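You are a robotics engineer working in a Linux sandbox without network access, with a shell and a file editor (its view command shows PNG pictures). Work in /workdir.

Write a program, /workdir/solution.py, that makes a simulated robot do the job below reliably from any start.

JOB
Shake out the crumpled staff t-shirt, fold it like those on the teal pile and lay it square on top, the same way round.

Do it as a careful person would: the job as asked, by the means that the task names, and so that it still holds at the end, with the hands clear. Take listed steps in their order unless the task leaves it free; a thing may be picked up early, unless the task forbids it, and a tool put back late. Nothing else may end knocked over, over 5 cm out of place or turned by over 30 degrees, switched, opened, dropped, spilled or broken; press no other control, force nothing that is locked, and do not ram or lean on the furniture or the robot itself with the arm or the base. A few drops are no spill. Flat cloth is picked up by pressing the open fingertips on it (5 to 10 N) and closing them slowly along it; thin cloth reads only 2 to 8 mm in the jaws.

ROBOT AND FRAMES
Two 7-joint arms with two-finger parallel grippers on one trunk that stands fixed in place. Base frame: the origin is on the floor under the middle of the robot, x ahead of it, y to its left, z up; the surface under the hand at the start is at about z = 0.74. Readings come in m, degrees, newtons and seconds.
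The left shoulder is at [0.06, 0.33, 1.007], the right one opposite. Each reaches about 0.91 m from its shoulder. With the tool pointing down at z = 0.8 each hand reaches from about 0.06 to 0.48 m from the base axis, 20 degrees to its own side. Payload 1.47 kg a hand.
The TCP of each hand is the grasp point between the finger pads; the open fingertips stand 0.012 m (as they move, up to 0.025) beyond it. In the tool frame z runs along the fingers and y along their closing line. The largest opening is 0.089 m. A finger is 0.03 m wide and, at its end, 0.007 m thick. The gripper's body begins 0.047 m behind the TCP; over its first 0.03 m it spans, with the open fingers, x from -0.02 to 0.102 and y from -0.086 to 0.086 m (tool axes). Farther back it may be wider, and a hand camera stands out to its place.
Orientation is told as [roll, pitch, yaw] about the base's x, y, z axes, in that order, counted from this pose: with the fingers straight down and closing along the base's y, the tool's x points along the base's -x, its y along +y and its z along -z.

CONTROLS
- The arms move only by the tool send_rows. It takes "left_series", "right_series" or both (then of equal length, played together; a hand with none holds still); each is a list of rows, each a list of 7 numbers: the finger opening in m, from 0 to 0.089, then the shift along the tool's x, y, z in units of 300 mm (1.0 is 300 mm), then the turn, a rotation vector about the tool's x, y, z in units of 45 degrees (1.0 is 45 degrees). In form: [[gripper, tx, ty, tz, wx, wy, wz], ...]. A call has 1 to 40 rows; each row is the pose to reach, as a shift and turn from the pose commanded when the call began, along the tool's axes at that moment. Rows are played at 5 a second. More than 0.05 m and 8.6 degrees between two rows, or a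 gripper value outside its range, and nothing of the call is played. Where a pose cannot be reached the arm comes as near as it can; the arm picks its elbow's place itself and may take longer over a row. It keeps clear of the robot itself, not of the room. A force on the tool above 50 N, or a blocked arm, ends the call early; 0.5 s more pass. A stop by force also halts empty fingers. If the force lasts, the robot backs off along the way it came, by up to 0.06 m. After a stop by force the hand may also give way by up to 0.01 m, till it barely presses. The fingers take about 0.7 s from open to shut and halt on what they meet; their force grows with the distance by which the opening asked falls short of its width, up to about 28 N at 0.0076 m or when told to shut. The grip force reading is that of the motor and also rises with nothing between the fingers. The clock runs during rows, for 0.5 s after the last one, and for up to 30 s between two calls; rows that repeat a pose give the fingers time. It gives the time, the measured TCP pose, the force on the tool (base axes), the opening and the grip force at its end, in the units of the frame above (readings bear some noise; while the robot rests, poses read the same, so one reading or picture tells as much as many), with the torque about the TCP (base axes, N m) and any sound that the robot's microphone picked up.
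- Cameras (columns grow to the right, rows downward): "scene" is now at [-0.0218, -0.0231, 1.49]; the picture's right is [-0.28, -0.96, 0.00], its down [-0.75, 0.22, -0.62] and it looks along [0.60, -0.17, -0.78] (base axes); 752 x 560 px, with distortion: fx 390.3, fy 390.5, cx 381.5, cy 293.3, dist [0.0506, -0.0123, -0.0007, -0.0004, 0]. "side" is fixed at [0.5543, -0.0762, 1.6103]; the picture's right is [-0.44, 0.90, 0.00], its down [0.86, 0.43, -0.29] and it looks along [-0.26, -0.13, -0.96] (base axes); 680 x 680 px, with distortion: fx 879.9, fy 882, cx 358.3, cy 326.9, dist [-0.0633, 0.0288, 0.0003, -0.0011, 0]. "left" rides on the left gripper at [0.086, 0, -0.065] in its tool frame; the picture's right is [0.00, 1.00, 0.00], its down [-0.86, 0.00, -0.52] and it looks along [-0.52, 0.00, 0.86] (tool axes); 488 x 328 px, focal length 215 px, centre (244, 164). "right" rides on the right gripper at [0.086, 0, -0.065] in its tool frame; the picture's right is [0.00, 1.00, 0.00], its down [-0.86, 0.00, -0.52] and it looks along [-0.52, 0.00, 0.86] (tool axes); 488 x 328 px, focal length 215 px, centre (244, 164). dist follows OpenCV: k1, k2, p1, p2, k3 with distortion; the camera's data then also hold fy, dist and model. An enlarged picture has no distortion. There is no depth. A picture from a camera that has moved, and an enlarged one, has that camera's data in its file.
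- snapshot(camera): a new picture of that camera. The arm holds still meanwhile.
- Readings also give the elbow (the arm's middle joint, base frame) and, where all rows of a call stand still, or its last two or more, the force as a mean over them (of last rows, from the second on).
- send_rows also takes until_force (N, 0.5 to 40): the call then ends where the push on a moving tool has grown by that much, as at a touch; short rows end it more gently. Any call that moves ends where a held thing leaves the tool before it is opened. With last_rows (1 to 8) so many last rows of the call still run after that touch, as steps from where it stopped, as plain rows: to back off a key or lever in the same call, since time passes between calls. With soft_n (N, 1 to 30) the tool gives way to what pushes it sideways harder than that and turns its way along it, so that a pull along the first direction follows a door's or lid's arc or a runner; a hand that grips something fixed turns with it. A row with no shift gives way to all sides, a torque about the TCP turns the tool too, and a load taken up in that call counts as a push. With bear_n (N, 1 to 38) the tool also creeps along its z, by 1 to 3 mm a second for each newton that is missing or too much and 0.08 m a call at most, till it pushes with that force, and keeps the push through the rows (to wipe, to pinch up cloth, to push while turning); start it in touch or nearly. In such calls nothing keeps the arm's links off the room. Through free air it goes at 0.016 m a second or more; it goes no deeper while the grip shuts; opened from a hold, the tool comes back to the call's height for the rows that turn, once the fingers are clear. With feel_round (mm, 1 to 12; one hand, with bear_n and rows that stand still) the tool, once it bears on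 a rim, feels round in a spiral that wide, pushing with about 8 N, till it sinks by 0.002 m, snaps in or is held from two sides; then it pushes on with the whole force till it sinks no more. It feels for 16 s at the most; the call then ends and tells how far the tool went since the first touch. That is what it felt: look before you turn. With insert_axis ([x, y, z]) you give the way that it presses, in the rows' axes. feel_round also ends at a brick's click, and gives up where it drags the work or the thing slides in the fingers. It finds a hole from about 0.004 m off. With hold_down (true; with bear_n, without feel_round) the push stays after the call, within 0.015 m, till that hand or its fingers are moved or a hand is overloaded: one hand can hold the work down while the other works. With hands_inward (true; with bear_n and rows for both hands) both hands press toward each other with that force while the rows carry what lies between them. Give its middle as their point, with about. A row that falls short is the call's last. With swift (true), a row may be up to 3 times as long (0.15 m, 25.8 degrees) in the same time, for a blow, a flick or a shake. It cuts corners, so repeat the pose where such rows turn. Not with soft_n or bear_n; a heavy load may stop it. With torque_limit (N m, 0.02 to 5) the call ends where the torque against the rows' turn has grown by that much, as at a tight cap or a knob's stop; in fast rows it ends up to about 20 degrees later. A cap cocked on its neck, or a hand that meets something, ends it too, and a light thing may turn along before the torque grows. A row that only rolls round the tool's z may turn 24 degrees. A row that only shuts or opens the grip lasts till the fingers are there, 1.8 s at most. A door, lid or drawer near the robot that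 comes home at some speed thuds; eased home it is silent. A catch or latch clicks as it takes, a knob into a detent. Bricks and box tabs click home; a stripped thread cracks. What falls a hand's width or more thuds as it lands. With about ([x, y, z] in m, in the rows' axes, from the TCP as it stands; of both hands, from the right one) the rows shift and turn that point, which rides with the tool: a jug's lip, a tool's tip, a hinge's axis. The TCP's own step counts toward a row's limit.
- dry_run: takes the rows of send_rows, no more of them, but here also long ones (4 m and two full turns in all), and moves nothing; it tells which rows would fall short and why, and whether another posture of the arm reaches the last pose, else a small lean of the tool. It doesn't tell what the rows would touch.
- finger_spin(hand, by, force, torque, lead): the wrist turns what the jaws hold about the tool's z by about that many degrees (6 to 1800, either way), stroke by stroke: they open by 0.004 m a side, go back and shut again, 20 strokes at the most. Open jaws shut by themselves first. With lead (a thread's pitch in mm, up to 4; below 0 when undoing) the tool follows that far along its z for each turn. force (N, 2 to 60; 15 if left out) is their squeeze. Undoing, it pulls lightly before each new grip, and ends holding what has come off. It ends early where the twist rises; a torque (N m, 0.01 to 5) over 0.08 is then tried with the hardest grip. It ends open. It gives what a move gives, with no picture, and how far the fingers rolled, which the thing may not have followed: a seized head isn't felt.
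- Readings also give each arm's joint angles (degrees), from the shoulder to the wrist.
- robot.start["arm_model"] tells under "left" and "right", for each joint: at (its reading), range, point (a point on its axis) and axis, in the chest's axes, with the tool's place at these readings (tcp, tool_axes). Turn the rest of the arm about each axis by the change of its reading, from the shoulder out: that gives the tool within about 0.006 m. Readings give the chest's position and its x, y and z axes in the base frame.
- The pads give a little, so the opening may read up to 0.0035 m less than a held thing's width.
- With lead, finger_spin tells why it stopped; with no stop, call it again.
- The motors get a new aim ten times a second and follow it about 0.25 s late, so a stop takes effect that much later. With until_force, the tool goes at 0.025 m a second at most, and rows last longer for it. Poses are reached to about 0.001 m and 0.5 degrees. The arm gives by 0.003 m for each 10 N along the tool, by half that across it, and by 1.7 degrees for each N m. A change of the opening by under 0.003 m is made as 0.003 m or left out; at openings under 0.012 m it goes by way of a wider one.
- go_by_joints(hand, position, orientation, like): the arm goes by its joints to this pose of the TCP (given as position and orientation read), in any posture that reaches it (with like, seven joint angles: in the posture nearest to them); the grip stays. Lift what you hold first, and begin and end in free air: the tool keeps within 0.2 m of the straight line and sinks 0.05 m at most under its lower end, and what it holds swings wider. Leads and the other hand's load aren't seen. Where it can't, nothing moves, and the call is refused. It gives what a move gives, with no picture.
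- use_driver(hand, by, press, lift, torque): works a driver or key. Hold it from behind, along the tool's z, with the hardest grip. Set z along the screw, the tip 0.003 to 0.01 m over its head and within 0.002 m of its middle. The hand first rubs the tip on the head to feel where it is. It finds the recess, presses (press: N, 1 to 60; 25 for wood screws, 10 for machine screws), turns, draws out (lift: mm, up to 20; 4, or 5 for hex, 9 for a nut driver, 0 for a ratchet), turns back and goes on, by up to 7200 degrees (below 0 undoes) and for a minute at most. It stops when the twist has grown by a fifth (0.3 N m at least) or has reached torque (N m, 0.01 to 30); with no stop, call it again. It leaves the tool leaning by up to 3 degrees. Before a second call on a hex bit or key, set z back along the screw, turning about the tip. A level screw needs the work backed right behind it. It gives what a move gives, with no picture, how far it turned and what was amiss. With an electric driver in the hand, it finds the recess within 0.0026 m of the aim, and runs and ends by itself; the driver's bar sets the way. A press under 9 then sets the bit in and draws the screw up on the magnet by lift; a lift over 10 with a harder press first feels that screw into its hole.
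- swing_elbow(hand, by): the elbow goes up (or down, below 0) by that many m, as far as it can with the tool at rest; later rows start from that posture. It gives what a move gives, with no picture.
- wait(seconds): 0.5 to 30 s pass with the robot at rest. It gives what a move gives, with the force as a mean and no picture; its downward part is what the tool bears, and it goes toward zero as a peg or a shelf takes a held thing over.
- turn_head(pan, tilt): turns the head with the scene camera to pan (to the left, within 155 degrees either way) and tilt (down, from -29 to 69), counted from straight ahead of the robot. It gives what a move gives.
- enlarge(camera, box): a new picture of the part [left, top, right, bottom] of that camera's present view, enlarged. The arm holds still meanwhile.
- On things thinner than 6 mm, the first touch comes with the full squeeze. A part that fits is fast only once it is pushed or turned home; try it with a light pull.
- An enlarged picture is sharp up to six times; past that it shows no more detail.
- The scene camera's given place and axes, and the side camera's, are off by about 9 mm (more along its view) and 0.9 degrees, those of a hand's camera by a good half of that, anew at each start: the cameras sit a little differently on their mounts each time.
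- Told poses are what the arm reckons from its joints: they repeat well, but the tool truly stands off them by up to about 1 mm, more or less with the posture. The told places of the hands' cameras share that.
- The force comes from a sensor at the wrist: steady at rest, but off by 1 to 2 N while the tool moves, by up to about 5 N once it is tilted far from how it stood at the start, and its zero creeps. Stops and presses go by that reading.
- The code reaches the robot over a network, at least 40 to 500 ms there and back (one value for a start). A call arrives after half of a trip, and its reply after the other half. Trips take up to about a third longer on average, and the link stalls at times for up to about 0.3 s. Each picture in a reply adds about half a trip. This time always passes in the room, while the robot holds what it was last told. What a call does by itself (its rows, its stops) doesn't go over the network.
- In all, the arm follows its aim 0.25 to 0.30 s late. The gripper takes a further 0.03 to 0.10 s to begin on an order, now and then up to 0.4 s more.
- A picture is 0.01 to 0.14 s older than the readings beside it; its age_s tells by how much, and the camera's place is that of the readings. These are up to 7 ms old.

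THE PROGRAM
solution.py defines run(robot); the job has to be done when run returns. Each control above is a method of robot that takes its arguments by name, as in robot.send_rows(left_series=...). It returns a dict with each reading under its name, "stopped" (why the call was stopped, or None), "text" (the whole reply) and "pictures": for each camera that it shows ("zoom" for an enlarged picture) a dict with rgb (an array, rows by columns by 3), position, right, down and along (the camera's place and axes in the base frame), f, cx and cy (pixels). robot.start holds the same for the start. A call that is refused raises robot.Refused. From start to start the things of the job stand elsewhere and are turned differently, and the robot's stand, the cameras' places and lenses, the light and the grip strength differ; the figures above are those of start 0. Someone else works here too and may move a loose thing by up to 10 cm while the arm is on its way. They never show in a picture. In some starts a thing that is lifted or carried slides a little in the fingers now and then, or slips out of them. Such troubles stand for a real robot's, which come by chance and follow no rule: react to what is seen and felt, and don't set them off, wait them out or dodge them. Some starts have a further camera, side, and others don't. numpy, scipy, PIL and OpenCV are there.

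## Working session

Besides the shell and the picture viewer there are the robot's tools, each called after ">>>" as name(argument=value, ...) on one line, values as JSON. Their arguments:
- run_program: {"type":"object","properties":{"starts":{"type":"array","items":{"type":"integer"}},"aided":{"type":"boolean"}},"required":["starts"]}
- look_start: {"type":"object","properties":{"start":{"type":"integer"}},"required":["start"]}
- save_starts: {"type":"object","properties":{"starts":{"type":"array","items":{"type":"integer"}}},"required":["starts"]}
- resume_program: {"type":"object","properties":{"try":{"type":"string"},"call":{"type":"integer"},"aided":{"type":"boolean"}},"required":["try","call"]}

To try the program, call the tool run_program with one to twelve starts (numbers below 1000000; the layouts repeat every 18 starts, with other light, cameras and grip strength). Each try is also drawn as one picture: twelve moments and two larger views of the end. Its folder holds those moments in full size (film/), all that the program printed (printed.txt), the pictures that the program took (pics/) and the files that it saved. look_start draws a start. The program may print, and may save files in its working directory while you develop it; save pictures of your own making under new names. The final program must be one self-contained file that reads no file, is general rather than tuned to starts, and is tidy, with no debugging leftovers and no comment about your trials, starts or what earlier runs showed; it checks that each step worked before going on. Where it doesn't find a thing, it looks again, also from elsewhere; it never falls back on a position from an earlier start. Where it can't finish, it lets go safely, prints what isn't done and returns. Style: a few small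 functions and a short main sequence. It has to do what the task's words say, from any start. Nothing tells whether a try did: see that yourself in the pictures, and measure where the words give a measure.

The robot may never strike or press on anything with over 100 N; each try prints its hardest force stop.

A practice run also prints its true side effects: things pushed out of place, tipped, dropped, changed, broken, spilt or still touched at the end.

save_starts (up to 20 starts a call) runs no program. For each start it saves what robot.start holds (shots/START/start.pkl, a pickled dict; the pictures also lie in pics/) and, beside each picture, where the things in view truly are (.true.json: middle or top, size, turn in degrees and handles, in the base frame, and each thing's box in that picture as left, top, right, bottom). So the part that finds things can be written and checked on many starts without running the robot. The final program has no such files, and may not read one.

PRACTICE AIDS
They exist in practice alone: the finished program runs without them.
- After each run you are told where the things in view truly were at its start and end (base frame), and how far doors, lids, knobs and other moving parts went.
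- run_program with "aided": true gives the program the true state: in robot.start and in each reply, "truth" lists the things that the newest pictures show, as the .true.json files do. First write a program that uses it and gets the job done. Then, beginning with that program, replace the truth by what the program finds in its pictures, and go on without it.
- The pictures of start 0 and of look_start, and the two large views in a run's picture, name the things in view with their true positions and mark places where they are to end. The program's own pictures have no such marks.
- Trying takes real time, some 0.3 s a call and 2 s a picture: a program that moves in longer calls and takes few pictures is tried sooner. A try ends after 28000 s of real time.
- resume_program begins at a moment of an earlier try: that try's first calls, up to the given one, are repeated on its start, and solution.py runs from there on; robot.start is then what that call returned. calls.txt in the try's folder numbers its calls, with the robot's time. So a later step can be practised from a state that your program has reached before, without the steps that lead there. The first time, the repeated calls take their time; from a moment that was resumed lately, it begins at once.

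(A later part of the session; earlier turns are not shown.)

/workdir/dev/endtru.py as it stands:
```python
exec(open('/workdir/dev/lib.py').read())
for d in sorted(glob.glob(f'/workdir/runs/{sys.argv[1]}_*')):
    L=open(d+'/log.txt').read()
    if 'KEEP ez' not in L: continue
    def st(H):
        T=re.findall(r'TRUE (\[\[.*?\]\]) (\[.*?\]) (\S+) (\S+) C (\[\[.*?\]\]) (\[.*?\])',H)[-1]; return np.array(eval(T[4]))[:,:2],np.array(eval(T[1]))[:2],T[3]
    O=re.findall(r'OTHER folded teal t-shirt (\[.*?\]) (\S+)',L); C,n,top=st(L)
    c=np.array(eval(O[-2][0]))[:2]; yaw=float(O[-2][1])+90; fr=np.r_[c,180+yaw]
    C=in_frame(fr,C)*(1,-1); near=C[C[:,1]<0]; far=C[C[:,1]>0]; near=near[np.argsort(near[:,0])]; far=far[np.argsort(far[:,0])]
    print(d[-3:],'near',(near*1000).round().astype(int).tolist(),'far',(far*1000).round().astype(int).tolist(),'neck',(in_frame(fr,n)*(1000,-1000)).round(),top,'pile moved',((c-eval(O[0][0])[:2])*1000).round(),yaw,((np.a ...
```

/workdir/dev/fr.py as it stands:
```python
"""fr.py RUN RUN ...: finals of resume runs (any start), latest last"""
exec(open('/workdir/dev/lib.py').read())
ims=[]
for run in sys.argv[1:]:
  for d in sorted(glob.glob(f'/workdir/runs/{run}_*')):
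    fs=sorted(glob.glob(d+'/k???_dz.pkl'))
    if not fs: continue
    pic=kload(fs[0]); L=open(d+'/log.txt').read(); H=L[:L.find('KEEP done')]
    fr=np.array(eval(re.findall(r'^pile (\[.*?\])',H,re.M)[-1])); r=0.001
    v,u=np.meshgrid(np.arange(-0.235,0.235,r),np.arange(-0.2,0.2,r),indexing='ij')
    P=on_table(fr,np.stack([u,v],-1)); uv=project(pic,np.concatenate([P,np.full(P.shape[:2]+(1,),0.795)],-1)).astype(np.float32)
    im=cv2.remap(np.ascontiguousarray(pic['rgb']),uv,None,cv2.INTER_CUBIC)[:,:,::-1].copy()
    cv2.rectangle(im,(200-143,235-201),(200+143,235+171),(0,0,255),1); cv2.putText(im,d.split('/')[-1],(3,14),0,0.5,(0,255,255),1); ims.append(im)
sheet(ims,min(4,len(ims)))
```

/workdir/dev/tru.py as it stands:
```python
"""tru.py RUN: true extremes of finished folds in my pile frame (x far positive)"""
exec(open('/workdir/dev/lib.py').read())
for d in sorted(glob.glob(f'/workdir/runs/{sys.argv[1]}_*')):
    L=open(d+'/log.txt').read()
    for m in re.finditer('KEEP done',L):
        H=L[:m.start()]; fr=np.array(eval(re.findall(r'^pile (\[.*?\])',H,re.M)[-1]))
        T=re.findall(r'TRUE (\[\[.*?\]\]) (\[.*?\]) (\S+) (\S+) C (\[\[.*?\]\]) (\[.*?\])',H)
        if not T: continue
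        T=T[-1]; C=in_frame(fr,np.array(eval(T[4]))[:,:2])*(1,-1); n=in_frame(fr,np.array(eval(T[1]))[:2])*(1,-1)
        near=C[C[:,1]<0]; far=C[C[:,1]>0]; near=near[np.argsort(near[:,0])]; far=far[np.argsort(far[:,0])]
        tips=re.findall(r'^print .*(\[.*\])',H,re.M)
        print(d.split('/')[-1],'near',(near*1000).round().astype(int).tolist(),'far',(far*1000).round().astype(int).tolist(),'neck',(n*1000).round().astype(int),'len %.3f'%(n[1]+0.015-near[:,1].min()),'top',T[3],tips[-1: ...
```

>>> run_program(starts=[198,199,202,204,205,206,207,209,210,212,213,214], aided=true)

```text
start 198: the program ran to its end; ended at 325 s after 115 calls; force stops 0; side effects: none; picture: runs/024_start198/film.png
truly, at the start (base frame, m): teal staff t-shirt middle [0.521, -0.181, 0.782], its own corners (two of the hem, then the upper outer ends) [[0.524, -0.118, 0.742], [0.443, -0.135, 0.741], [0.524, -0.253, 0.741], [0.488, -0.032, 0.741]], the middle of its top edge [0.547, -0.19, 0.747], 13% lying open; folded teal t-shirt middle [0.475, -0.574, 0.769], turned -89.0 degrees; folded teal t-shirt middle [0.481, -0.582, 0.749], turned -91.0 degrees
truly, at the end (base frame, m): teal staff t-shirt middle [0.449, -0.58, 0.79], its own corners (two of the hem, then the upper outer ends) [[0.587, -0.543, 0.781], [0.563, -0.615, 0.781], [0.505, -0.565, 0.801], [0.523, -0.638, 0.78]], the middle of its top edge [0.638, -0.585, 0.781], 30% lying open; folded teal t-shirt middle [0.47, -0.576, 0.769], turned -89.0 degrees; folded teal t-shirt middle [0.476, -0.575, 0.749], turned -91.0 degrees
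The shirt lies folded on the pile.

start 199: the program ran to its end; ended at 286 s after 104 calls; force stops 0; side effects: none; picture: runs/024_start199/film.png
truly, at the start (base frame, m): teal staff t-shirt middle [0.449, 0.064, 0.782], its own corners (two of the hem, then the upper outer ends) [[0.41, 0.113, 0.742], [0.36, 0.048, 0.741], [0.498, 0.011, 0.741], [0.326, 0.156, 0.741]], the middle of its top edge [0.475, 0.074, 0.748], 13% lying open; folded teal t-shirt middle [0.425, -0.424, 0.769], turned -89.0 degrees; folded teal t-shirt middle [0.431, -0.432, 0.749], turned -91.0 degrees
truly, at the end (base frame, m): teal staff t-shirt middle [0.39, -0.424, 0.793], its own corners (two of the hem, then the upper outer ends) [[0.439, -0.444, 0.797], [0.511, -0.463, 0.784], [0.466, -0.397, 0.795], [0.455, -0.496, 0.78]], the middle of its top edge [0.592, -0.41, 0.781], 30% lying open; folded teal t-shirt middle [0.425, -0.429, 0.769], turned -89.0 degrees; folded teal t-shirt middle [0.433, -0.427, 0.749], turned -91.0 degrees
The shirt lies folded on the pile.

start 202: the program ran to its end; ended at 290 s after 103 calls; force stops 0; side effects: none; picture: runs/024_start202/film.png
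truly, at the start (base frame, m): teal staff t-shirt middle [0.467, 0.002, 0.782], its own corners (two of the hem, then the upper outer ends) [[0.433, 0.055, 0.742], [0.376, -0.005, 0.741], [0.511, -0.056, 0.741], [0.354, 0.105, 0.741]], the middle of its top edge [0.494, 0.009, 0.748], 13% lying open; folded teal t-shirt middle [0.425, -0.424, 0.769], turned -89.0 degrees; folded teal t-shirt middle [0.431, -0.432, 0.749], turned -91.0 degrees
truly, at the end (base frame, m): teal staff t-shirt middle [0.409, -0.425, 0.79], its own corners (two of the hem, then the upper outer ends) [[0.55, -0.371, 0.781], [0.532, -0.457, 0.781], [0.474, -0.392, 0.795], [0.476, -0.482, 0.78]], the middle of its top edge [0.596, -0.429, 0.781], 30% lying open; folded teal t-shirt middle [0.426, -0.427, 0.769], turned -89.0 degrees; folded teal t-shirt middle [0.435, -0.425, 0.749], turned -91.0 degrees
The shirt lies folded on the pile.

start 204: the program ran to its end; ended at 225 s after 86 calls; force stops 0; side effects: none; picture: runs/024_start204/film.png
truly, at the start (base frame, m): teal staff t-shirt middle [0.416, 0.263, 0.782], its own corners (two of the hem, then the upper outer ends) [[0.39, 0.321, 0.742], [0.325, 0.269, 0.741], [0.451, 0.2, 0.741], [0.319, 0.382, 0.741]], the middle of its top edge [0.444, 0.267, 0.748], 13% lying open; folded teal t-shirt middle [0.425, -0.224, 0.769], turned -89.0 degrees; folded teal t-shirt middle [0.431, -0.232, 0.749], turned -91.0 degrees
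truly, at the end (base frame, m): teal staff t-shirt middle [0.399, -0.228, 0.79], its own corners (two of the hem, then the upper outer ends) [[0.55, -0.187, 0.781], [0.512, -0.272, 0.781], [0.45, -0.203, 0.789], [0.464, -0.286, 0.78]], the middle of its top edge [0.584, -0.226, 0.781], 30% lying open
The shirt lies folded on the pile.

start 205: the program ran to its end; ended at 279 s after 102 calls; force stops 0; side effects: none; picture: runs/024_start205/film.png
truly, at the start (base frame, m): teal staff t-shirt middle [0.506, -0.197, 0.782], its own corners (two of the hem, then the upper outer ends) [[0.48, -0.139, 0.742], [0.415, -0.19, 0.741], [0.541, -0.26, 0.741], [0.41, -0.078, 0.741]], the middle of its top edge [0.534, -0.194, 0.748], 13% lying open
truly, at the end (base frame, m): teal staff t-shirt middle [0.448, -0.582, 0.79], its own corners (two of the hem, then the upper outer ends) [[0.584, -0.542, 0.781], [0.567, -0.634, 0.784], [0.512, -0.557, 0.794], [0.519, -0.641, 0.781]], the middle of its top edge [0.636, -0.587, 0.781], 30% lying open; folded teal t-shirt middle [0.467, -0.579, 0.769], turned -90.0 degrees; folded teal t-shirt middle [0.474, -0.579, 0.749], turned -91.0 degrees
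The shirt lies folded on the pile.

start 206: the program ran to its end; ended at 223 s after 85 calls; force stops 0; side effects: none; picture: runs/024_start206/film.png
truly, at the start (base frame, m): teal staff t-shirt middle [0.634, -0.169, 0.782], its own corners (two of the hem, then the upper outer ends) [[0.621, -0.107, 0.742], [0.547, -0.143, 0.741], [0.655, -0.238, 0.741], [0.565, -0.032, 0.741]], the middle of its top edge [0.662, -0.172, 0.748], 13% lying open; folded teal t-shirt middle [0.575, -0.574, 0.769], turned -89.0 degrees; folded teal t-shirt middle [0.581, -0.582, 0.749], turned -91.0 degrees
truly, at the end (base frame, m): teal staff t-shirt middle [0.55, -0.579, 0.79], its own corners (two of the hem, then the upper outer ends) [[0.683, -0.546, 0.782], [0.674, -0.622, 0.786], [0.603, -0.555, 0.794], [0.627, -0.636, 0.784]], the middle of its top edge [0.738, -0.583, 0.784], 30% lying open
The shirt lies folded on the pile.

start 207: the program ran to its end; ended at 663 s after 234 calls; force stops 0; side effects: none; picture: runs/024_start207/film.png
truly, at the start (base frame, m): teal staff t-shirt middle [0.536, -0.155, 0.782], its own corners (two of the hem, then the upper outer ends) [[0.505, -0.101, 0.742], [0.445, -0.158, 0.741], [0.577, -0.215, 0.741], [0.429, -0.046, 0.741]], the middle of its top edge [0.563, -0.15, 0.748], 13% lying open
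truly, at the end (base frame, m): teal staff t-shirt middle [0.498, -0.529, 0.79], its own corners (two of the hem, then the upper outer ends) [[0.633, -0.484, 0.781], [0.625, -0.578, 0.781], [0.56, -0.496, 0.789], [0.564, -0.585, 0.783]], the middle of its top edge [0.685, -0.526, 0.784], 30% lying open
EXC TimeUp()

start 209: the program ran to its end; ended at 210 s after 85 calls; force stops 0; side effects: none; picture: runs/024_start209/film.png
truly, at the start (base frame, m): teal staff t-shirt middle [0.472, -0.066, 0.782], its own corners (two of the hem, then the upper outer ends) [[0.471, -0.003, 0.742], [0.391, -0.024, 0.741], [0.479, -0.137, 0.741], [0.43, 0.082, 0.741]], the middle of its top edge [0.499, -0.073, 0.748], 13% lying open; folded teal t-shirt middle [0.425, -0.524, 0.769], turned -89.0 degrees; folded teal t-shirt middle [0.431, -0.532, 0.749], turned -91.0 degrees
truly, at the end (base frame, m): teal staff t-shirt middle [0.41, -0.526, 0.791], its own corners (two of the hem, then the upper outer ends) [[0.557, -0.495, 0.781], [0.535, -0.557, 0.781], [0.456, -0.503, 0.792], [0.482, -0.589, 0.787]], the middle of its top edge [0.595, -0.529, 0.781], 29% lying open; folded teal t-shirt middle [0.43, -0.526, 0.769], turned -89.0 degrees; folded teal t-shirt middle [0.439, -0.525, 0.749], turned -91.0 degrees
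The shirt lies folded on the pile.

start 210: the program ran to its end; ended at 310 s after 101 calls; force stops 0; side effects: none; picture: runs/024_start210/film.png
truly, at the start (base frame, m): teal staff t-shirt middle [0.654, -0.165, 0.782], its own corners (two of the hem, then the upper outer ends) [[0.649, -0.102, 0.742], [0.57, -0.128, 0.741], [0.665, -0.236, 0.741], [0.604, -0.02, 0.741]], the middle of its top edge [0.681, -0.171, 0.748], 13% lying open
truly, at the end (base frame, m): teal staff t-shirt middle [0.592, -0.625, 0.79], its own corners (two of the hem, then the upper outer ends) [[0.723, -0.592, 0.787], [0.705, -0.659, 0.783], [0.655, -0.607, 0.795], [0.67, -0.671, 0.78]], the middle of its top edge [0.782, -0.62, 0.781], 30% lying open
The shirt lies folded on the pile.

start 212: the program ran to its end; ended at 292 s after 101 calls; force stops 0; side effects: none; picture: runs/024_start212/film.png
truly, at the start (base frame, m): teal staff t-shirt middle [0.562, -0.162, 0.782], its own corners (two of the hem, then the upper outer ends) [[0.549, -0.1, 0.742], [0.475, -0.137, 0.741], [0.583, -0.231, 0.741], [0.493, -0.025, 0.741]], the middle of its top edge [0.59, -0.165, 0.747], 13% lying open
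truly, at the end (base frame, m): teal staff t-shirt middle [0.488, -0.527, 0.793], its own corners (two of the hem, then the upper outer ends) [[0.557, -0.535, 0.784], [0.595, -0.555, 0.788], [0.548, -0.505, 0.798], [0.576, -0.595, 0.78]], the middle of its top edge [0.689, -0.54, 0.781], 30% lying open
The shirt lies folded on the pile.

start 213: the program ran to its end; ended at 275 s after 95 calls; force stops 1, the hardest at 50 N; side effects: none; picture: runs/024_start213/film.png
truly, at the start (base frame, m): teal staff t-shirt middle [0.597, -0.154, 0.782], its own corners (two of the hem, then the upper outer ends) [[0.558, -0.104, 0.742], [0.507, -0.169, 0.741], [0.645, -0.207, 0.741], [0.475, -0.061, 0.741]], the middle of its top edge [0.623, -0.144, 0.747], 13% lying open; folded teal t-shirt middle [0.575, -0.524, 0.769], turned -89.0 degrees; folded teal t-shirt middle [0.581, -0.532, 0.749], turned -91.0 degrees
truly, at the end (base frame, m): teal staff t-shirt middle [0.545, -0.532, 0.79], its own corners (two of the hem, then the upper outer ends) [[0.691, -0.503, 0.781], [0.662, -0.639, 0.791], [0.596, -0.506, 0.788], [0.615, -0.587, 0.78]], the middle of its top edge [0.722, -0.535, 0.781], 30% lying open
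The shirt lies folded on the pile.

start 214: the program ran to its end; ended at 232 s after 85 calls; force stops 0; side effects: none; picture: runs/024_start214/film.png
truly, at the start (base frame, m): teal staff t-shirt middle [0.493, 0.122, 0.782], its own corners (two of the hem, then the upper outer ends) [[0.459, 0.175, 0.742], [0.402, 0.115, 0.741], [0.536, 0.064, 0.741], [0.38, 0.226, 0.741]], the middle of its top edge [0.52, 0.129, 0.748], 13% lying open; folded teal t-shirt middle [0.425, -0.324, 0.769], turned -89.0 degrees; folded teal t-shirt middle [0.431, -0.332, 0.749], turned -91.0 degrees
truly, at the end (base frame, m): teal staff t-shirt middle [0.4, -0.324, 0.79], its own corners (two of the hem, then the upper outer ends) [[0.545, -0.272, 0.781], [0.531, -0.352, 0.781], [0.463, -0.298, 0.794], [0.462, -0.38, 0.78]], the middle of its top edge [0.584, -0.321, 0.781], 29% lying open
The shirt lies folded on the pile.
```

```bash
cd /workdir; for d in runs/024_start*; do echo "== $d"; grep "^span\|^hem\|^missed\|^SETB\|^next\|^print\|^flaw\|^GOOD\|^crease" $d/log.txt | cut -c1-150; done; python3 dev/fr.py 024
```

```text
== runs/024_start198
span 0.668
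hem [1.2, -0.073, 174.59] 0.015 0.202
next {'left': 'farthest', 'right': 'pointed'}
span 0.665
hem [1.084, -0.06, 170.728] 0.004 0.365
span 0.7
hem [1.017, -0.04, 173.861] 0.003 0.41
hem [1.017, -0.04, 173.826] 0.003 0.409
print 0.182 [0.185, 0.192] 1.716
print 0.183 [0.184, 0.191] 1.216
flaw [-0.004, -0.014] 0.605 [-0.148, 0.14, -0.192, 0.19]
crease 0.0
GOOD
== runs/024_start199
span 0.744
hem [1.172, 0.088, 167.49] 0.014 0.214
next {'left': 'farthest', 'right': 'pointed'}
span 0.664
hem [1.086, 0.119, 175.222] 0.004 0.386
hem [1.085, 0.119, 175.234] 0.004 0.386
print 0.18 [0.194, 0.187] 2.858
print 0.18 [0.195, 0.187] 2.858
missed the robot refused go_by_joints: it found no way there; nothing moved
flaw [-0.014, -0.013] 5.211 [-0.145, 0.138, -0.192, 0.186]
crease 0.0
GOOD
== runs/024_start202
span 0.771
hem [1.149, 0.076, 164.777] 0.016 0.205
next {'left': 'farthest', 'right': 'pointed'}
span 0.695
hem [1.061, 0.124, 179.191] 0.005 0.395
hem [1.061, 0.124, 179.191] 0.005 0.395
print 0.182 [0.186, 0.19] 1.5
print 0.182 [0.186, 0.192] 1.0
flaw [-0.008, -0.012] 2.994 [-0.15, 0.14, -0.192, 0.193]
crease 0.0
GOOD
== runs/024_start204
span 0.657
hem [1.094, 0.254, 178.288] 0.003 0.41
hem [1.094, 0.254, 178.237] 0.003 0.41
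print 0.178 [0.188, 0.186] -0.29
print 0.178 [0.188, 0.186] -0.111
flaw [-0.012, -0.011] 0.493 [-0.148, 0.141, -0.19, 0.184]
crease 0.0
GOOD
== runs/024_start205
span 0.68
hem [1.206, -0.106, 171.209] 0.014 0.128
next {'left': 'farthest', 'right': 'pointed'}
span 0.692
hem [1.076, -0.039, 175.344] 0.003 0.387
hem [1.076, -0.039, 175.326] 0.003 0.387
print 0.183 [0.184, 0.191] 1.216
print 0.183 [0.184, 0.19] 1.574
flaw [-0.004, -0.016] 2.605 [-0.147, 0.142, -0.192, 0.188]
crease 0.04
GOOD
== runs/024_start206
span 0.682
hem [1.034, -0.029, 175.791] 0.003 0.412
hem [1.034, -0.029, 175.778] 0.003 0.414
print 0.19 [0.184, 0.187] 0.448
print 0.19 [0.184, 0.188] 0.216
flaw [-0.005, -0.023] -0.843 [-0.15, 0.143, -0.196, 0.191]
crease 0.0
GOOD
== runs/024_start207
span 0.654
hem [1.068, 0.021, 174.693] 0.005 0.38
hem [1.068, 0.021, 174.696] 0.005 0.38
print 0.155 [0.196, 0.192] 2.284
SETBACK the doubled shirt does not lie flat and even
span 0.687
hem [1.144, -0.192, 139.657] 0.008 0.11
next {'left': 'pointed'}
span 0.791
hem [1.103, 0.07, 189.284] 0.015 0.138
next {'left': 'farthest'}
span 0.659
hem [1.129, -0.095, 149.991] 0.013 0.11
next {'left': 'farthest'}
span 0.664
hem [1.22, -0.184, 158.079] 0.015 0.11
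next {'left': 'pointed'}
span 0.743
hem [1.165, 0.042, 172.578] 0.014 0.162
next {'left': 'farthest', 'right': 'pointed'}
span 0.645
hem [1.057, 0.032, 178.039] 0.004 0.368
hem [1.057, 0.032, 178.056] 0.004 0.368
print 0.182 [0.186, 0.184] 3.216
print 0.182 [0.188, 0.184] 3.216
flaw [-0.008, -0.012] 2.711 [-0.147, 0.144, -0.193, 0.184]
crease 0.0
GOOD
== runs/024_start209
span 0.673
hem [1.09, 0.056, 179.956] 0.007 0.384
hem [1.09, 0.055, 179.945] 0.007 0.384
print 0.177 [0.181, 0.19] -0.5
print 0.177 [0.18, 0.19] 0.0
flaw [-0.008, -0.011] -0.454 [-0.149, 0.139, -0.19, 0.186]
crease 0.0
GOOD
== runs/024_start210
span 0.709
hem [1.102, -0.236, 154.987] 0.017 0.11
next {'left': 'farthest', 'right': 'pointed'}
span 0.673
hem [1.073, -0.043, 180.87] 0.003 0.42
hem [1.072, -0.044, 180.676] 0.003 0.421
print 0.188 [0.18, 0.198] -3.5
print 0.188 [0.178, 0.195] -2.784
flaw [-0.008, -0.015] -0.895 [-0.153, 0.147, -0.2, 0.191]
crease 0.0
GOOD
== runs/024_start212
span 0.625
hem [1.067, 0.039, 179.305] 0.011 0.4
span 0.661
hem [1.048, 0.041, 180.605] 0.005 0.372
hem [1.048, 0.041, 180.656] 0.005 0.371
print 0.186 [0.189, 0.186] 2.074
print 0.186 [0.189, 0.186] 2.074
flaw [-0.001, -0.035] 1.21 [-0.148, 0.139, -0.195, 0.194]
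crease 0.0
GOOD
== runs/024_start213
span 0.657
hem [1.055, 0.053, 179.294] 0.003 0.416
hem [1.055, 0.053, 179.288] 0.003 0.416
missed stopped in row 7 (right hand): the force on the tool passed its limit at 50 N (the readings are from after the stop); the commanded pose is now
hem [1.078, 0.055, 179.811] 0.003 0.382
print 0.174 [0.184, 0.188] 1.784
print 0.174 [0.184, 0.188] 1.784
flaw [-0.006, -0.003] -1.23 [-0.15, 0.147, -0.195, 0.18]
crease 0.0
GOOD
== runs/024_start214
span 0.68
hem [1.069, 0.191, 177.271] 0.005 0.404
hem [1.069, 0.191, 177.212] 0.005 0.405
print 0.181 [0.184, 0.182] 3.0
print 0.181 [0.184, 0.182] 3.0
flaw [-0.005, -0.011] 1.211 [-0.147, 0.138, -0.19, 0.182]
crease 0.0
GOOD
```

View /workdir/dev/m.png

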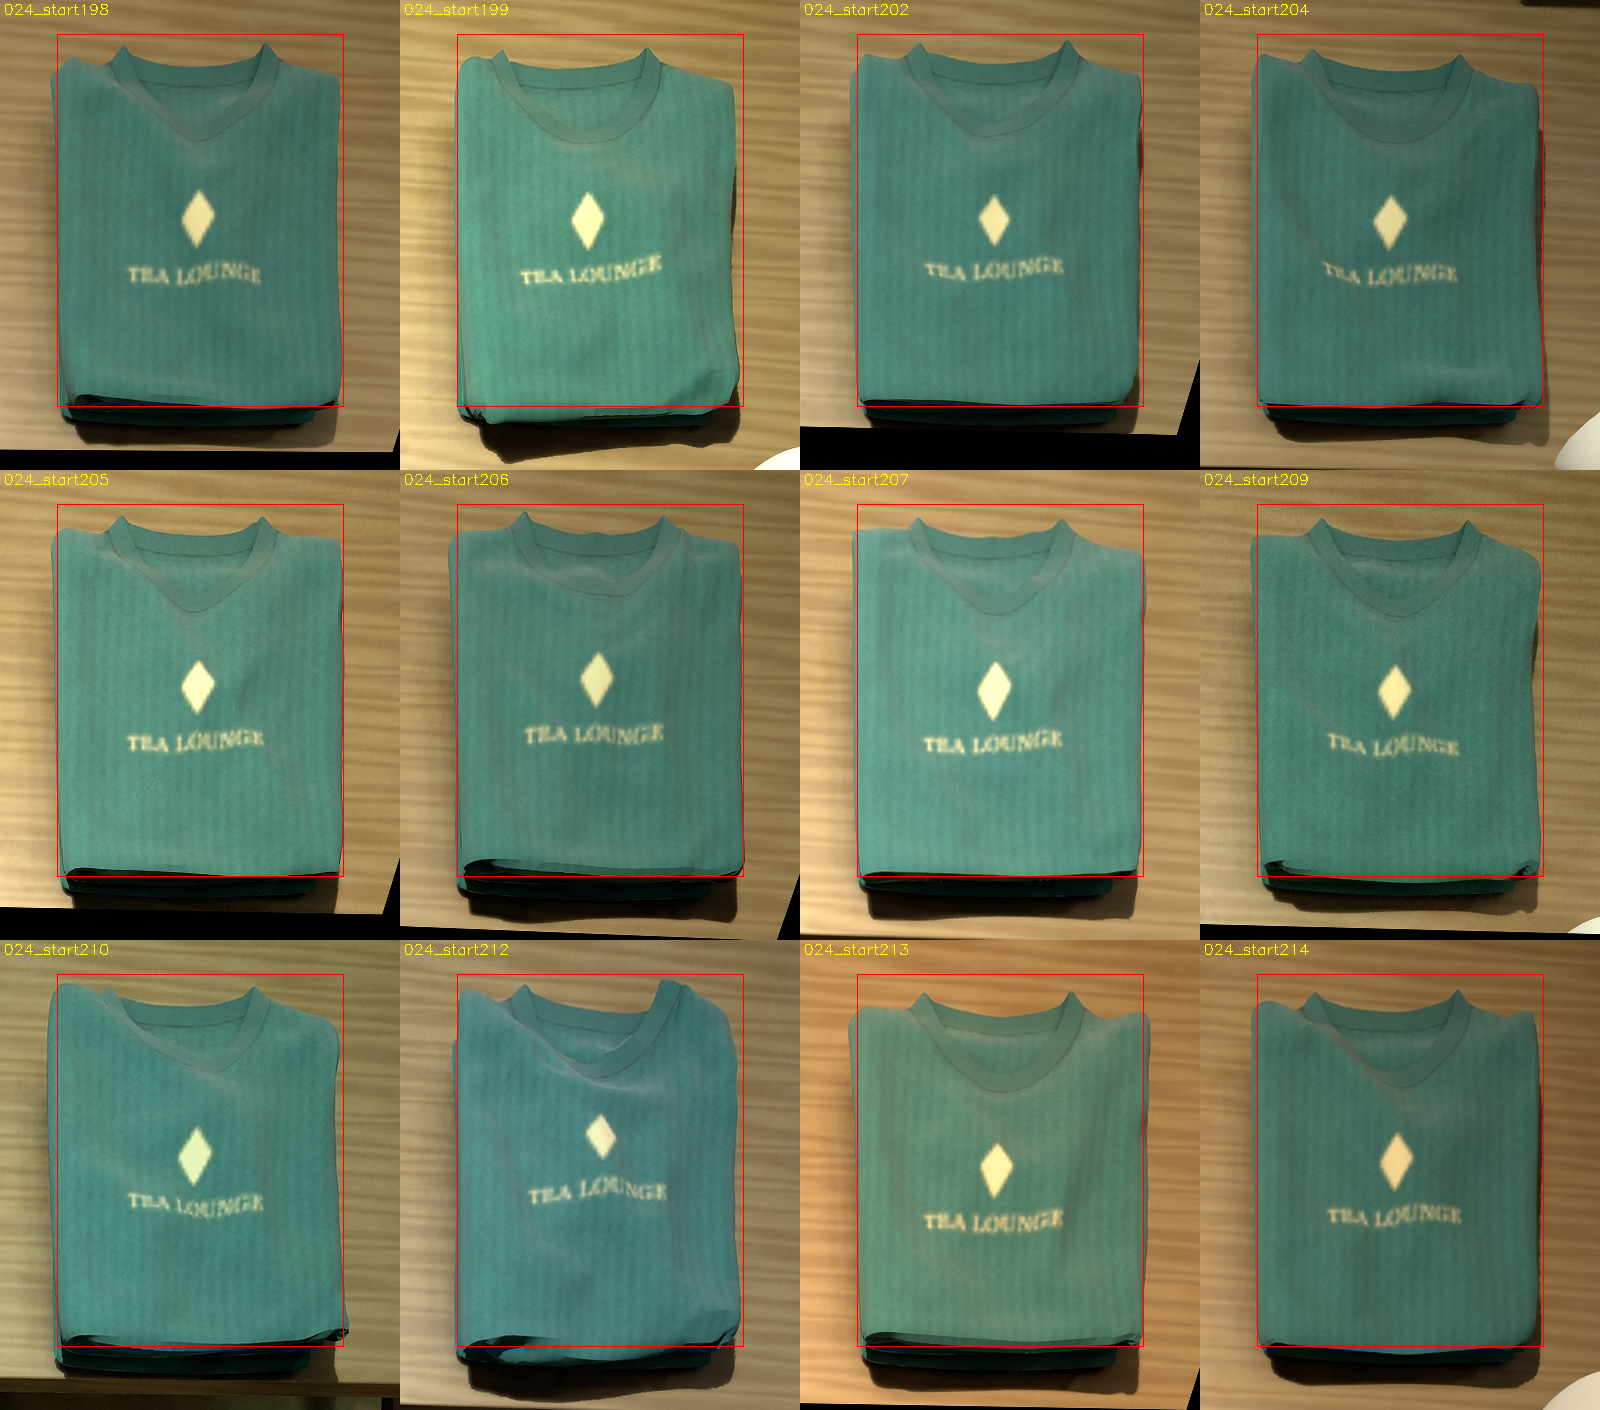

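```bash
cd /workdir; python3 dev/tru.py 024; python3 dev/endtru.py 024; grep -n -B8 -A6 "50 N" runs/024_start213/log.txt | grep -v "TRUE\|OTHER" | cut -c1-330; for s in 199 212 213 198; do echo == $s; grep "^grips" runs/024_start$s/log.txt; done
```

```text
024_start198 near [[-125, -168], [134, -170]] far [[-148, 165], [141, 164]] neck [ -2 183] len 0.368 top 0.817 ['[0.184, 0.191]']
024_start199 near [[-123, -181], [123, -171]] far [[-141, 168], [134, 159]] neck [-25 180] len 0.376 top 0.819 ['[0.195, 0.187]']
024_start202 near [[-136, -167], [120, -170]] far [[-148, 168], [141, 166]] neck [ -3 184] len 0.369 top 0.813 ['[0.186, 0.192]']
024_start204 near [[-136, -167], [132, -172]] far [[-146, 167], [142, 152]] neck [ -9 176] len 0.364 top 0.814 ['[0.188, 0.186]']
024_start205 near [[-136, -170], [129, -171]] far [[-145, 171], [137, 169]] neck [ -4 183] len 0.369 top 0.813 ['[0.184, 0.19]']
024_start206 near [[-137, -164], [135, -172]] far [[-144, 176], [141, 171]] neck [  0 185] len 0.372 top 0.815 ['[0.184, 0.188]']
024_start207 near [[-138, -173], [135, -165]] far [[-148, 169], [147, 157]] neck [ -5 180] len 0.368 top 0.812 ['[0.188, 0.184]']
024_start209 near [[-136, -161], [130, -171]] far [[-147, 169], [141, 150]] neck [ -1 178] len 0.364 top 0.814 ['[0.18, 0.19]']
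024_start210 near [[-133, -165], [146, -160]] far [[-148, 175], [143, 163]] neck [-15 187] len 0.367 top 0.812 ['[0.178, 0.195]']
024_start212 near [[-134, -173], [130, -164]] far [[-138, 178], [129, 170]] neck [  2 179] len 0.367 top 0.822 ['[0.189, 0.186]']
024_start213 near [[-136, -164], [135, -168]] far [[-152, 157], [149, 150]] neck [  1 172] len 0.355 top 0.812 ['[0.184, 0.188]']
024_start214 near [[-136, -168], [128, -175]] far [[-145, 164], [134, 165]] neck [ -8 176] len 0.366 top 0.815 ['[0.184, 0.182]']
198 near [[-126, -180], [133, -191]] far [[-137, 154], [153, 143]] neck [ 12. 168.] 0.816 pile moved [-5. -2.] 1.0 [-5.  7.] -91.0
199 near [[-121, -193], [124, -187]] far [[-132, 157], [142, 143]] neck [-16. 167.] 0.819 pile moved [ 0. -5.] 1.0 [2. 5.] -91.0
202 near [[-139, -178], [117, -188]] far [[-140, 156], [148, 148]] neck [  5. 170.] 0.813 pile moved [ 1. -3.] 1.0 [4. 7.] -91.0
204 near [[-135, -181], [134, -196]] far [[-125, 159], [155, 127]] neck [  5. 159.] 0.814 pile moved [0. 0.] 1.0 [0. 0.] -91.0
205 near [[-135, -181], [129, -189]] far [[-137, 161], [147, 150]] neck [  8. 169.] 0.813 pile moved [-8. -5.] 0.0 [-7.  3.] -91.0
206 near [[-136, -183], [135, -198]] far [[-133, 158], [153, 143]] neck [ 12. 163.] 0.815 pile moved [0. 0.] 1.0 [0. 0.] -91.0
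209 near [[-137, -171], [128, -189]] far [[-139, 158], [148, 134]] neck [  6. 165.] 0.814 pile moved [ 5. -2.] 1.0 [8. 7.] -91.0
58-KEEP flat
59-pile [0.555, -0.525, 179.552]
60-hem [1.055, 0.053, 179.288] 0.003 0.416
61-37 send_rows 101.5 r9 | l [0.658, 0.273, 0.869] F[0.0, 0.0, 0.0] o0.0408 | r [0.653, -0.166, 0.867] F[-0.1, 0.4, 0.1] o0.0413  J [-25, 35, 40, -17, 40, 45]
62-38 go_by_joints 104.2 r4 | l [0.658, 0.273, 0.868] F[-0.2, 0.2, 0.1] o0.0408 | r [0.653, -0.166, 0.866] F[-0.1, 0.3, 0.1] o0.0413  J [5, 28, 0, -17, 40, 45]
63-39 go_by_joints 106.9 r4 | l [0.658, 0.273, 0.868] F[-0.2, 0.3, 0.2] o0.0408 | r [0.653, -0.166, 0.867] F[-0.1, 0.2, 0.0] o0.0413  J [5, 28, 0, 15, 31, 0]
64-40 send_rows 110.0 r16 | l [0.689, 0.274, 0.748] F[-0.1, 0.0, 0.3] o0.0408 | r [0.683, -0.165, 0.747] F[-0.2, 0.2, 0.5] o0.0383  J [6, 44, -1, 15, 47, 0]
65:41 send_rows 112.6 r43 | l [0.691, 0.273, 0.744] F[-0.6, -0.2, 1.5] o0.0049 | r [0.685, -0.165, 0.745] F[-0.2, 0.2, 0.6] o0.0027 stopped in row 7 (right hand): the force on the tool passed its limit at 50 N (the reading J [6, 45, -1, 15, 48, 0]
66:missed stopped in row 7 (right hand): the force on the tool passed its limit at 50 N (the readings are from after the stop); the commanded pose is now the measured one
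67-42 send_rows 114.2 r23 | l [0.691, 0.273, 0.743] F[-0.2, 0.0, 0.1] o0.0597 | r [0.686, -0.165, 0.745] F[0.1, 0.3, 0.0] o0.0599  J [6, 45, -1, 15, 48, 0]
68-43 send_rows 119.7 r19 | l [0.221, 0.6, 1.081] F[-0.2, 0.1, -0.1] o0.0508 | r [0.222, -0.601, 1.079] F[0.1, 0.3, 0.1] o0.0508  J [-12, -39, -30, -6, -40, -34]
69-44 go_by_joints 122.4 r4 | l [0.22, 0.6, 1.081] F[-0.1, 0.2, 0.1] o0.0508 | r [0.222, -0.601, 1.08] F[0.0, 0.3, 0.0] o0.0508  J [-59, -31, 0, -6, -40, -34]
70-45 go_by_joints 125.3 r3 | l [0.22, 0.6, 1.081] F[-0.2, 0.1, 0.1] o0.0508 | r [0.222, -0.601, 1.08] F[-0.1, 0.3, -0.1] o0.0508  J [-59, -31, 0, -59, -30, 0]
71-46 snapshot 125.3 r1 | l [0.22, 0.6, 1.081] F[-0.2, 0.1, 0.1] o0.0508 | r [0.222, -0.601, 1.08] F[-0.1, 0.3, -0.1] o0.0508  J [-59, -31, 0, -59, -30, 0]
== 199
grips 5.9
grips 2.5
grips 5.3 4.0
grips 4.0 2.5
grips 3.1 4.3
== 212
grips 6.9
grips 4.0
grips 7.3 7.3
grips 5.3 5.0
grips 6.9 5.0
== 213
grips 8.1
grips 4.1
grips 7.3 4.1
grips 6.5 7.6
== 198
grips 7.6
grips 4.0
grips 7.6 4.4
grips 6.5 6.8
grips 4.4 4.7
grips 7.6 7.6Traceback (most recent call last):
  File "/workdir/dev/endtru.py", line 8, in <module>
    c=np.array(eval(O[-2][0]))[:2]; yaw=float(O[-2][1])+90; fr=np.r_[c,180+yaw]
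                    ~^^^^
IndexError: list index out of range
```

```bash
cd /workdir; cat dev/tru.py dev/endtru.py dev/lays.py; ls runs/024_start212; grep -h "^grips" runs/024_start*/log.txt | tail -0; for d in runs/024_start*; do echo $d $(grep "^grips" $d/log.txt | tail -2); done
```

```text
"""tru.py RUN: true extremes of finished folds in my pile frame (x far positive)"""
exec(open('/workdir/dev/lib.py').read())
for d in sorted(glob.glob(f'/workdir/runs/{sys.argv[1]}_*')):
    L=open(d+'/log.txt').read()
    for m in re.finditer('KEEP done',L):
        H=L[:m.start()]; fr=np.array(eval(re.findall(r'^pile (\[.*?\])',H,re.M)[-1]))
        T=re.findall(r'TRUE (\[\[.*?\]\]) (\[.*?\]) (\S+) (\S+) C (\[\[.*?\]\]) (\[.*?\])',H)
        if not T: continue
        T=T[-1]; C=in_frame(fr,np.array(eval(T[4]))[:,:2])*(1,-1); n=in_frame(fr,np.array(eval(T[1]))[:2])*(1,-1)
        near=C[C[:,1]<0]; far=C[C[:,1]>0]; near=near[np.argsort(near[:,0])]; far=far[np.argsort(far[:,0])]
        tips=re.findall(r'^print .*(\[.*\])',H,re.M)
        print(d.split('/')[-1],'near',(near*1000).round().astype(int).tolist(),'far',(far*1000).round().astype(int).tolist(),'neck',(n*1000).round().astype(int),'len %.3f'%(n[1]+0.015-near[:,1].min()),'top',T[3],tips[-1:] )
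exec(open('/workdir/dev/lib.py').read())
for d in sorted(glob.glob(f'/workdir/runs/{sys.argv[1]}_*')):
    L=open(d+'/log.txt').read()
    if 'KEEP ez' not in L: continue
    def st(H):
        T=re.findall(r'TRUE (\[\[.*?\]\]) (\[.*?\]) (\S+) (\S+) C (\[\[.*?\]\]) (\[.*?\])',H)[-1]; return np.array(eval(T[4]))[:,:2],np.array(eval(T[1]))[:2],T[3]
    O=re.findall(r'OTHER folded teal t-shirt (\[.*?\]) (\S+)',L); C,n,top=st(L)
    c=np.array(eval(O[-2][0]))[:2]; yaw=float(O[-2][1])+90; fr=np.r_[c,180+yaw]
    C=in_frame(fr,C)*(1,-1); near=C[C[:,1]<0]; far=C[C[:,1]>0]; near=near[np.argsort(near[:,0])]; far=far[np.argsort(far[:,0])]
    print(d[-3:],'near',(near*1000).round().astype(int).tolist(),'far',(far*1000).round().astype(int).tolist(),'neck',(in_frame(fr,n)*(1000,-1000)).round(),top,'pile moved',((c-eval(O[0][0])[:2])*1000).round(),yaw,((np.array(eval(O[-1][0]))-eval(O[1][0]))[:2]*1000).round(),O[-1][1])
"""lays.py RUN starts: every take/lay picture with true corners (hem red, cuffs blue, neck yellow) and the pinch points that follow (white L, magenta R)"""
exec(open('/workdir/dev/lib.py').read())
run,starts=sys.argv[1],eval(sys.argv[2]); tags=(sys.argv[3] if len(sys.argv)>3 else 'take').split(','); k=float(sys.argv[4]) if len(sys.argv)>4 else 0.62; ims=[]
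for s in starts:
    L=open(f'/workdir/runs/{run}_start{s}/log.txt').read().split('\n'); sc=[l for l in L if l.startswith('scene')][0]; py=eval(re.findall(r'\[.*?\]',sc)[0])
    for f in sorted(glob.glob(f'/workdir/runs/{run}_start{s}/k???_*.pkl')):
        n,tag=f.split('/')[-1][1:-4].split('_')
        if tag not in tags or (len(sys.argv)>5 and int(n)<min([int(g.split('/')[-1][1:4]) for g in glob.glob(f'/workdir/runs/{run}_start{s}/k???_done.pkl')])): continue
        i=[j for j,l in enumerate(L) if l.startswith(f'{int(n)} snapshot')][0]; im=top_view(kload(f),0.744).astype(np.uint8)
        T=re.findall(r'TRUE (\[\[.*?\]\]) (\[.*?\])',' '.join(L[i:i+4]))
        if T:
            c=np.array(eval(T[0][0]))[:,:2]; dots(im,c[:1],(255,0,0),5); dots(im,c[1:2],(255,140,0),5); dots(im,c[2:3],(0,0,255),5); dots(im,c[3:],(0,200,255),5); dots(im,np.array(eval(T[0][1]))[:2],(255,255,0),5)
        if tag=='take':
            for l in L[i+1:i+16]:
                if 'snapshot' in l: break
                m=re.findall(r'\| ([lr]) (\[.*?\]) F(\[.*?\]) o([\d.]+)',l); hit=[x for x in m if eval(x[1])[2]<0.77 and float(x[3])<0.02]
                if hit:
                    for x in hit: dots(im,np.array(eval(x[1]))[:2],(255,255,255) if x[0]=='l' else (255,0,255),3)
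                    break
        ims.append(crop(im,np.array([py[0]+0.13,py[1]+0.55]),1.1,0.8,f'{s} {int(n)} {tag}',k))
sheet(ims,int(1800/(550*k)))
calls.txt
film
film.png
k012_scene.pkl
k013_take.pkl
k021_take.pkl
k035_lay.pkl
k036_take.pkl
k051_lay.pkl
k052_flat.pkl
k066_half.pkl
k074_pushed.pkl
k089_done.pkl
k090_dz.pkl
k099_end.pkl
k101_ez.pkl
log.txt
pics
printed.txt
solution.py
runs/024_start198 grips 4.4 4.7 grips 7.6 7.6
runs/024_start199 grips 4.0 2.5 grips 3.1 4.3
runs/024_start202 grips 3.6 4.4 grips 6.8 6.8
runs/024_start204 grips 4.7 2.5 grips 6.8 7.2
runs/024_start205 grips 3.6 4.4 grips 5.6 7.6
runs/024_start206 grips 4.4 4.4 grips 7.2 7.2
runs/024_start207 grips 5.4 5.1 grips 5.4 7.1
runs/024_start209 grips 4.4 4.4 grips 7.7 5.3
runs/024_start210 grips 4.3 4.3 grips 7.1 7.1
runs/024_start212 grips 5.3 5.0 grips 6.9 5.0
runs/024_start213 grips 7.3 4.1 grips 6.5 7.6
runs/024_start214 grips 4.3 5.2 grips 6.7 6.7
```

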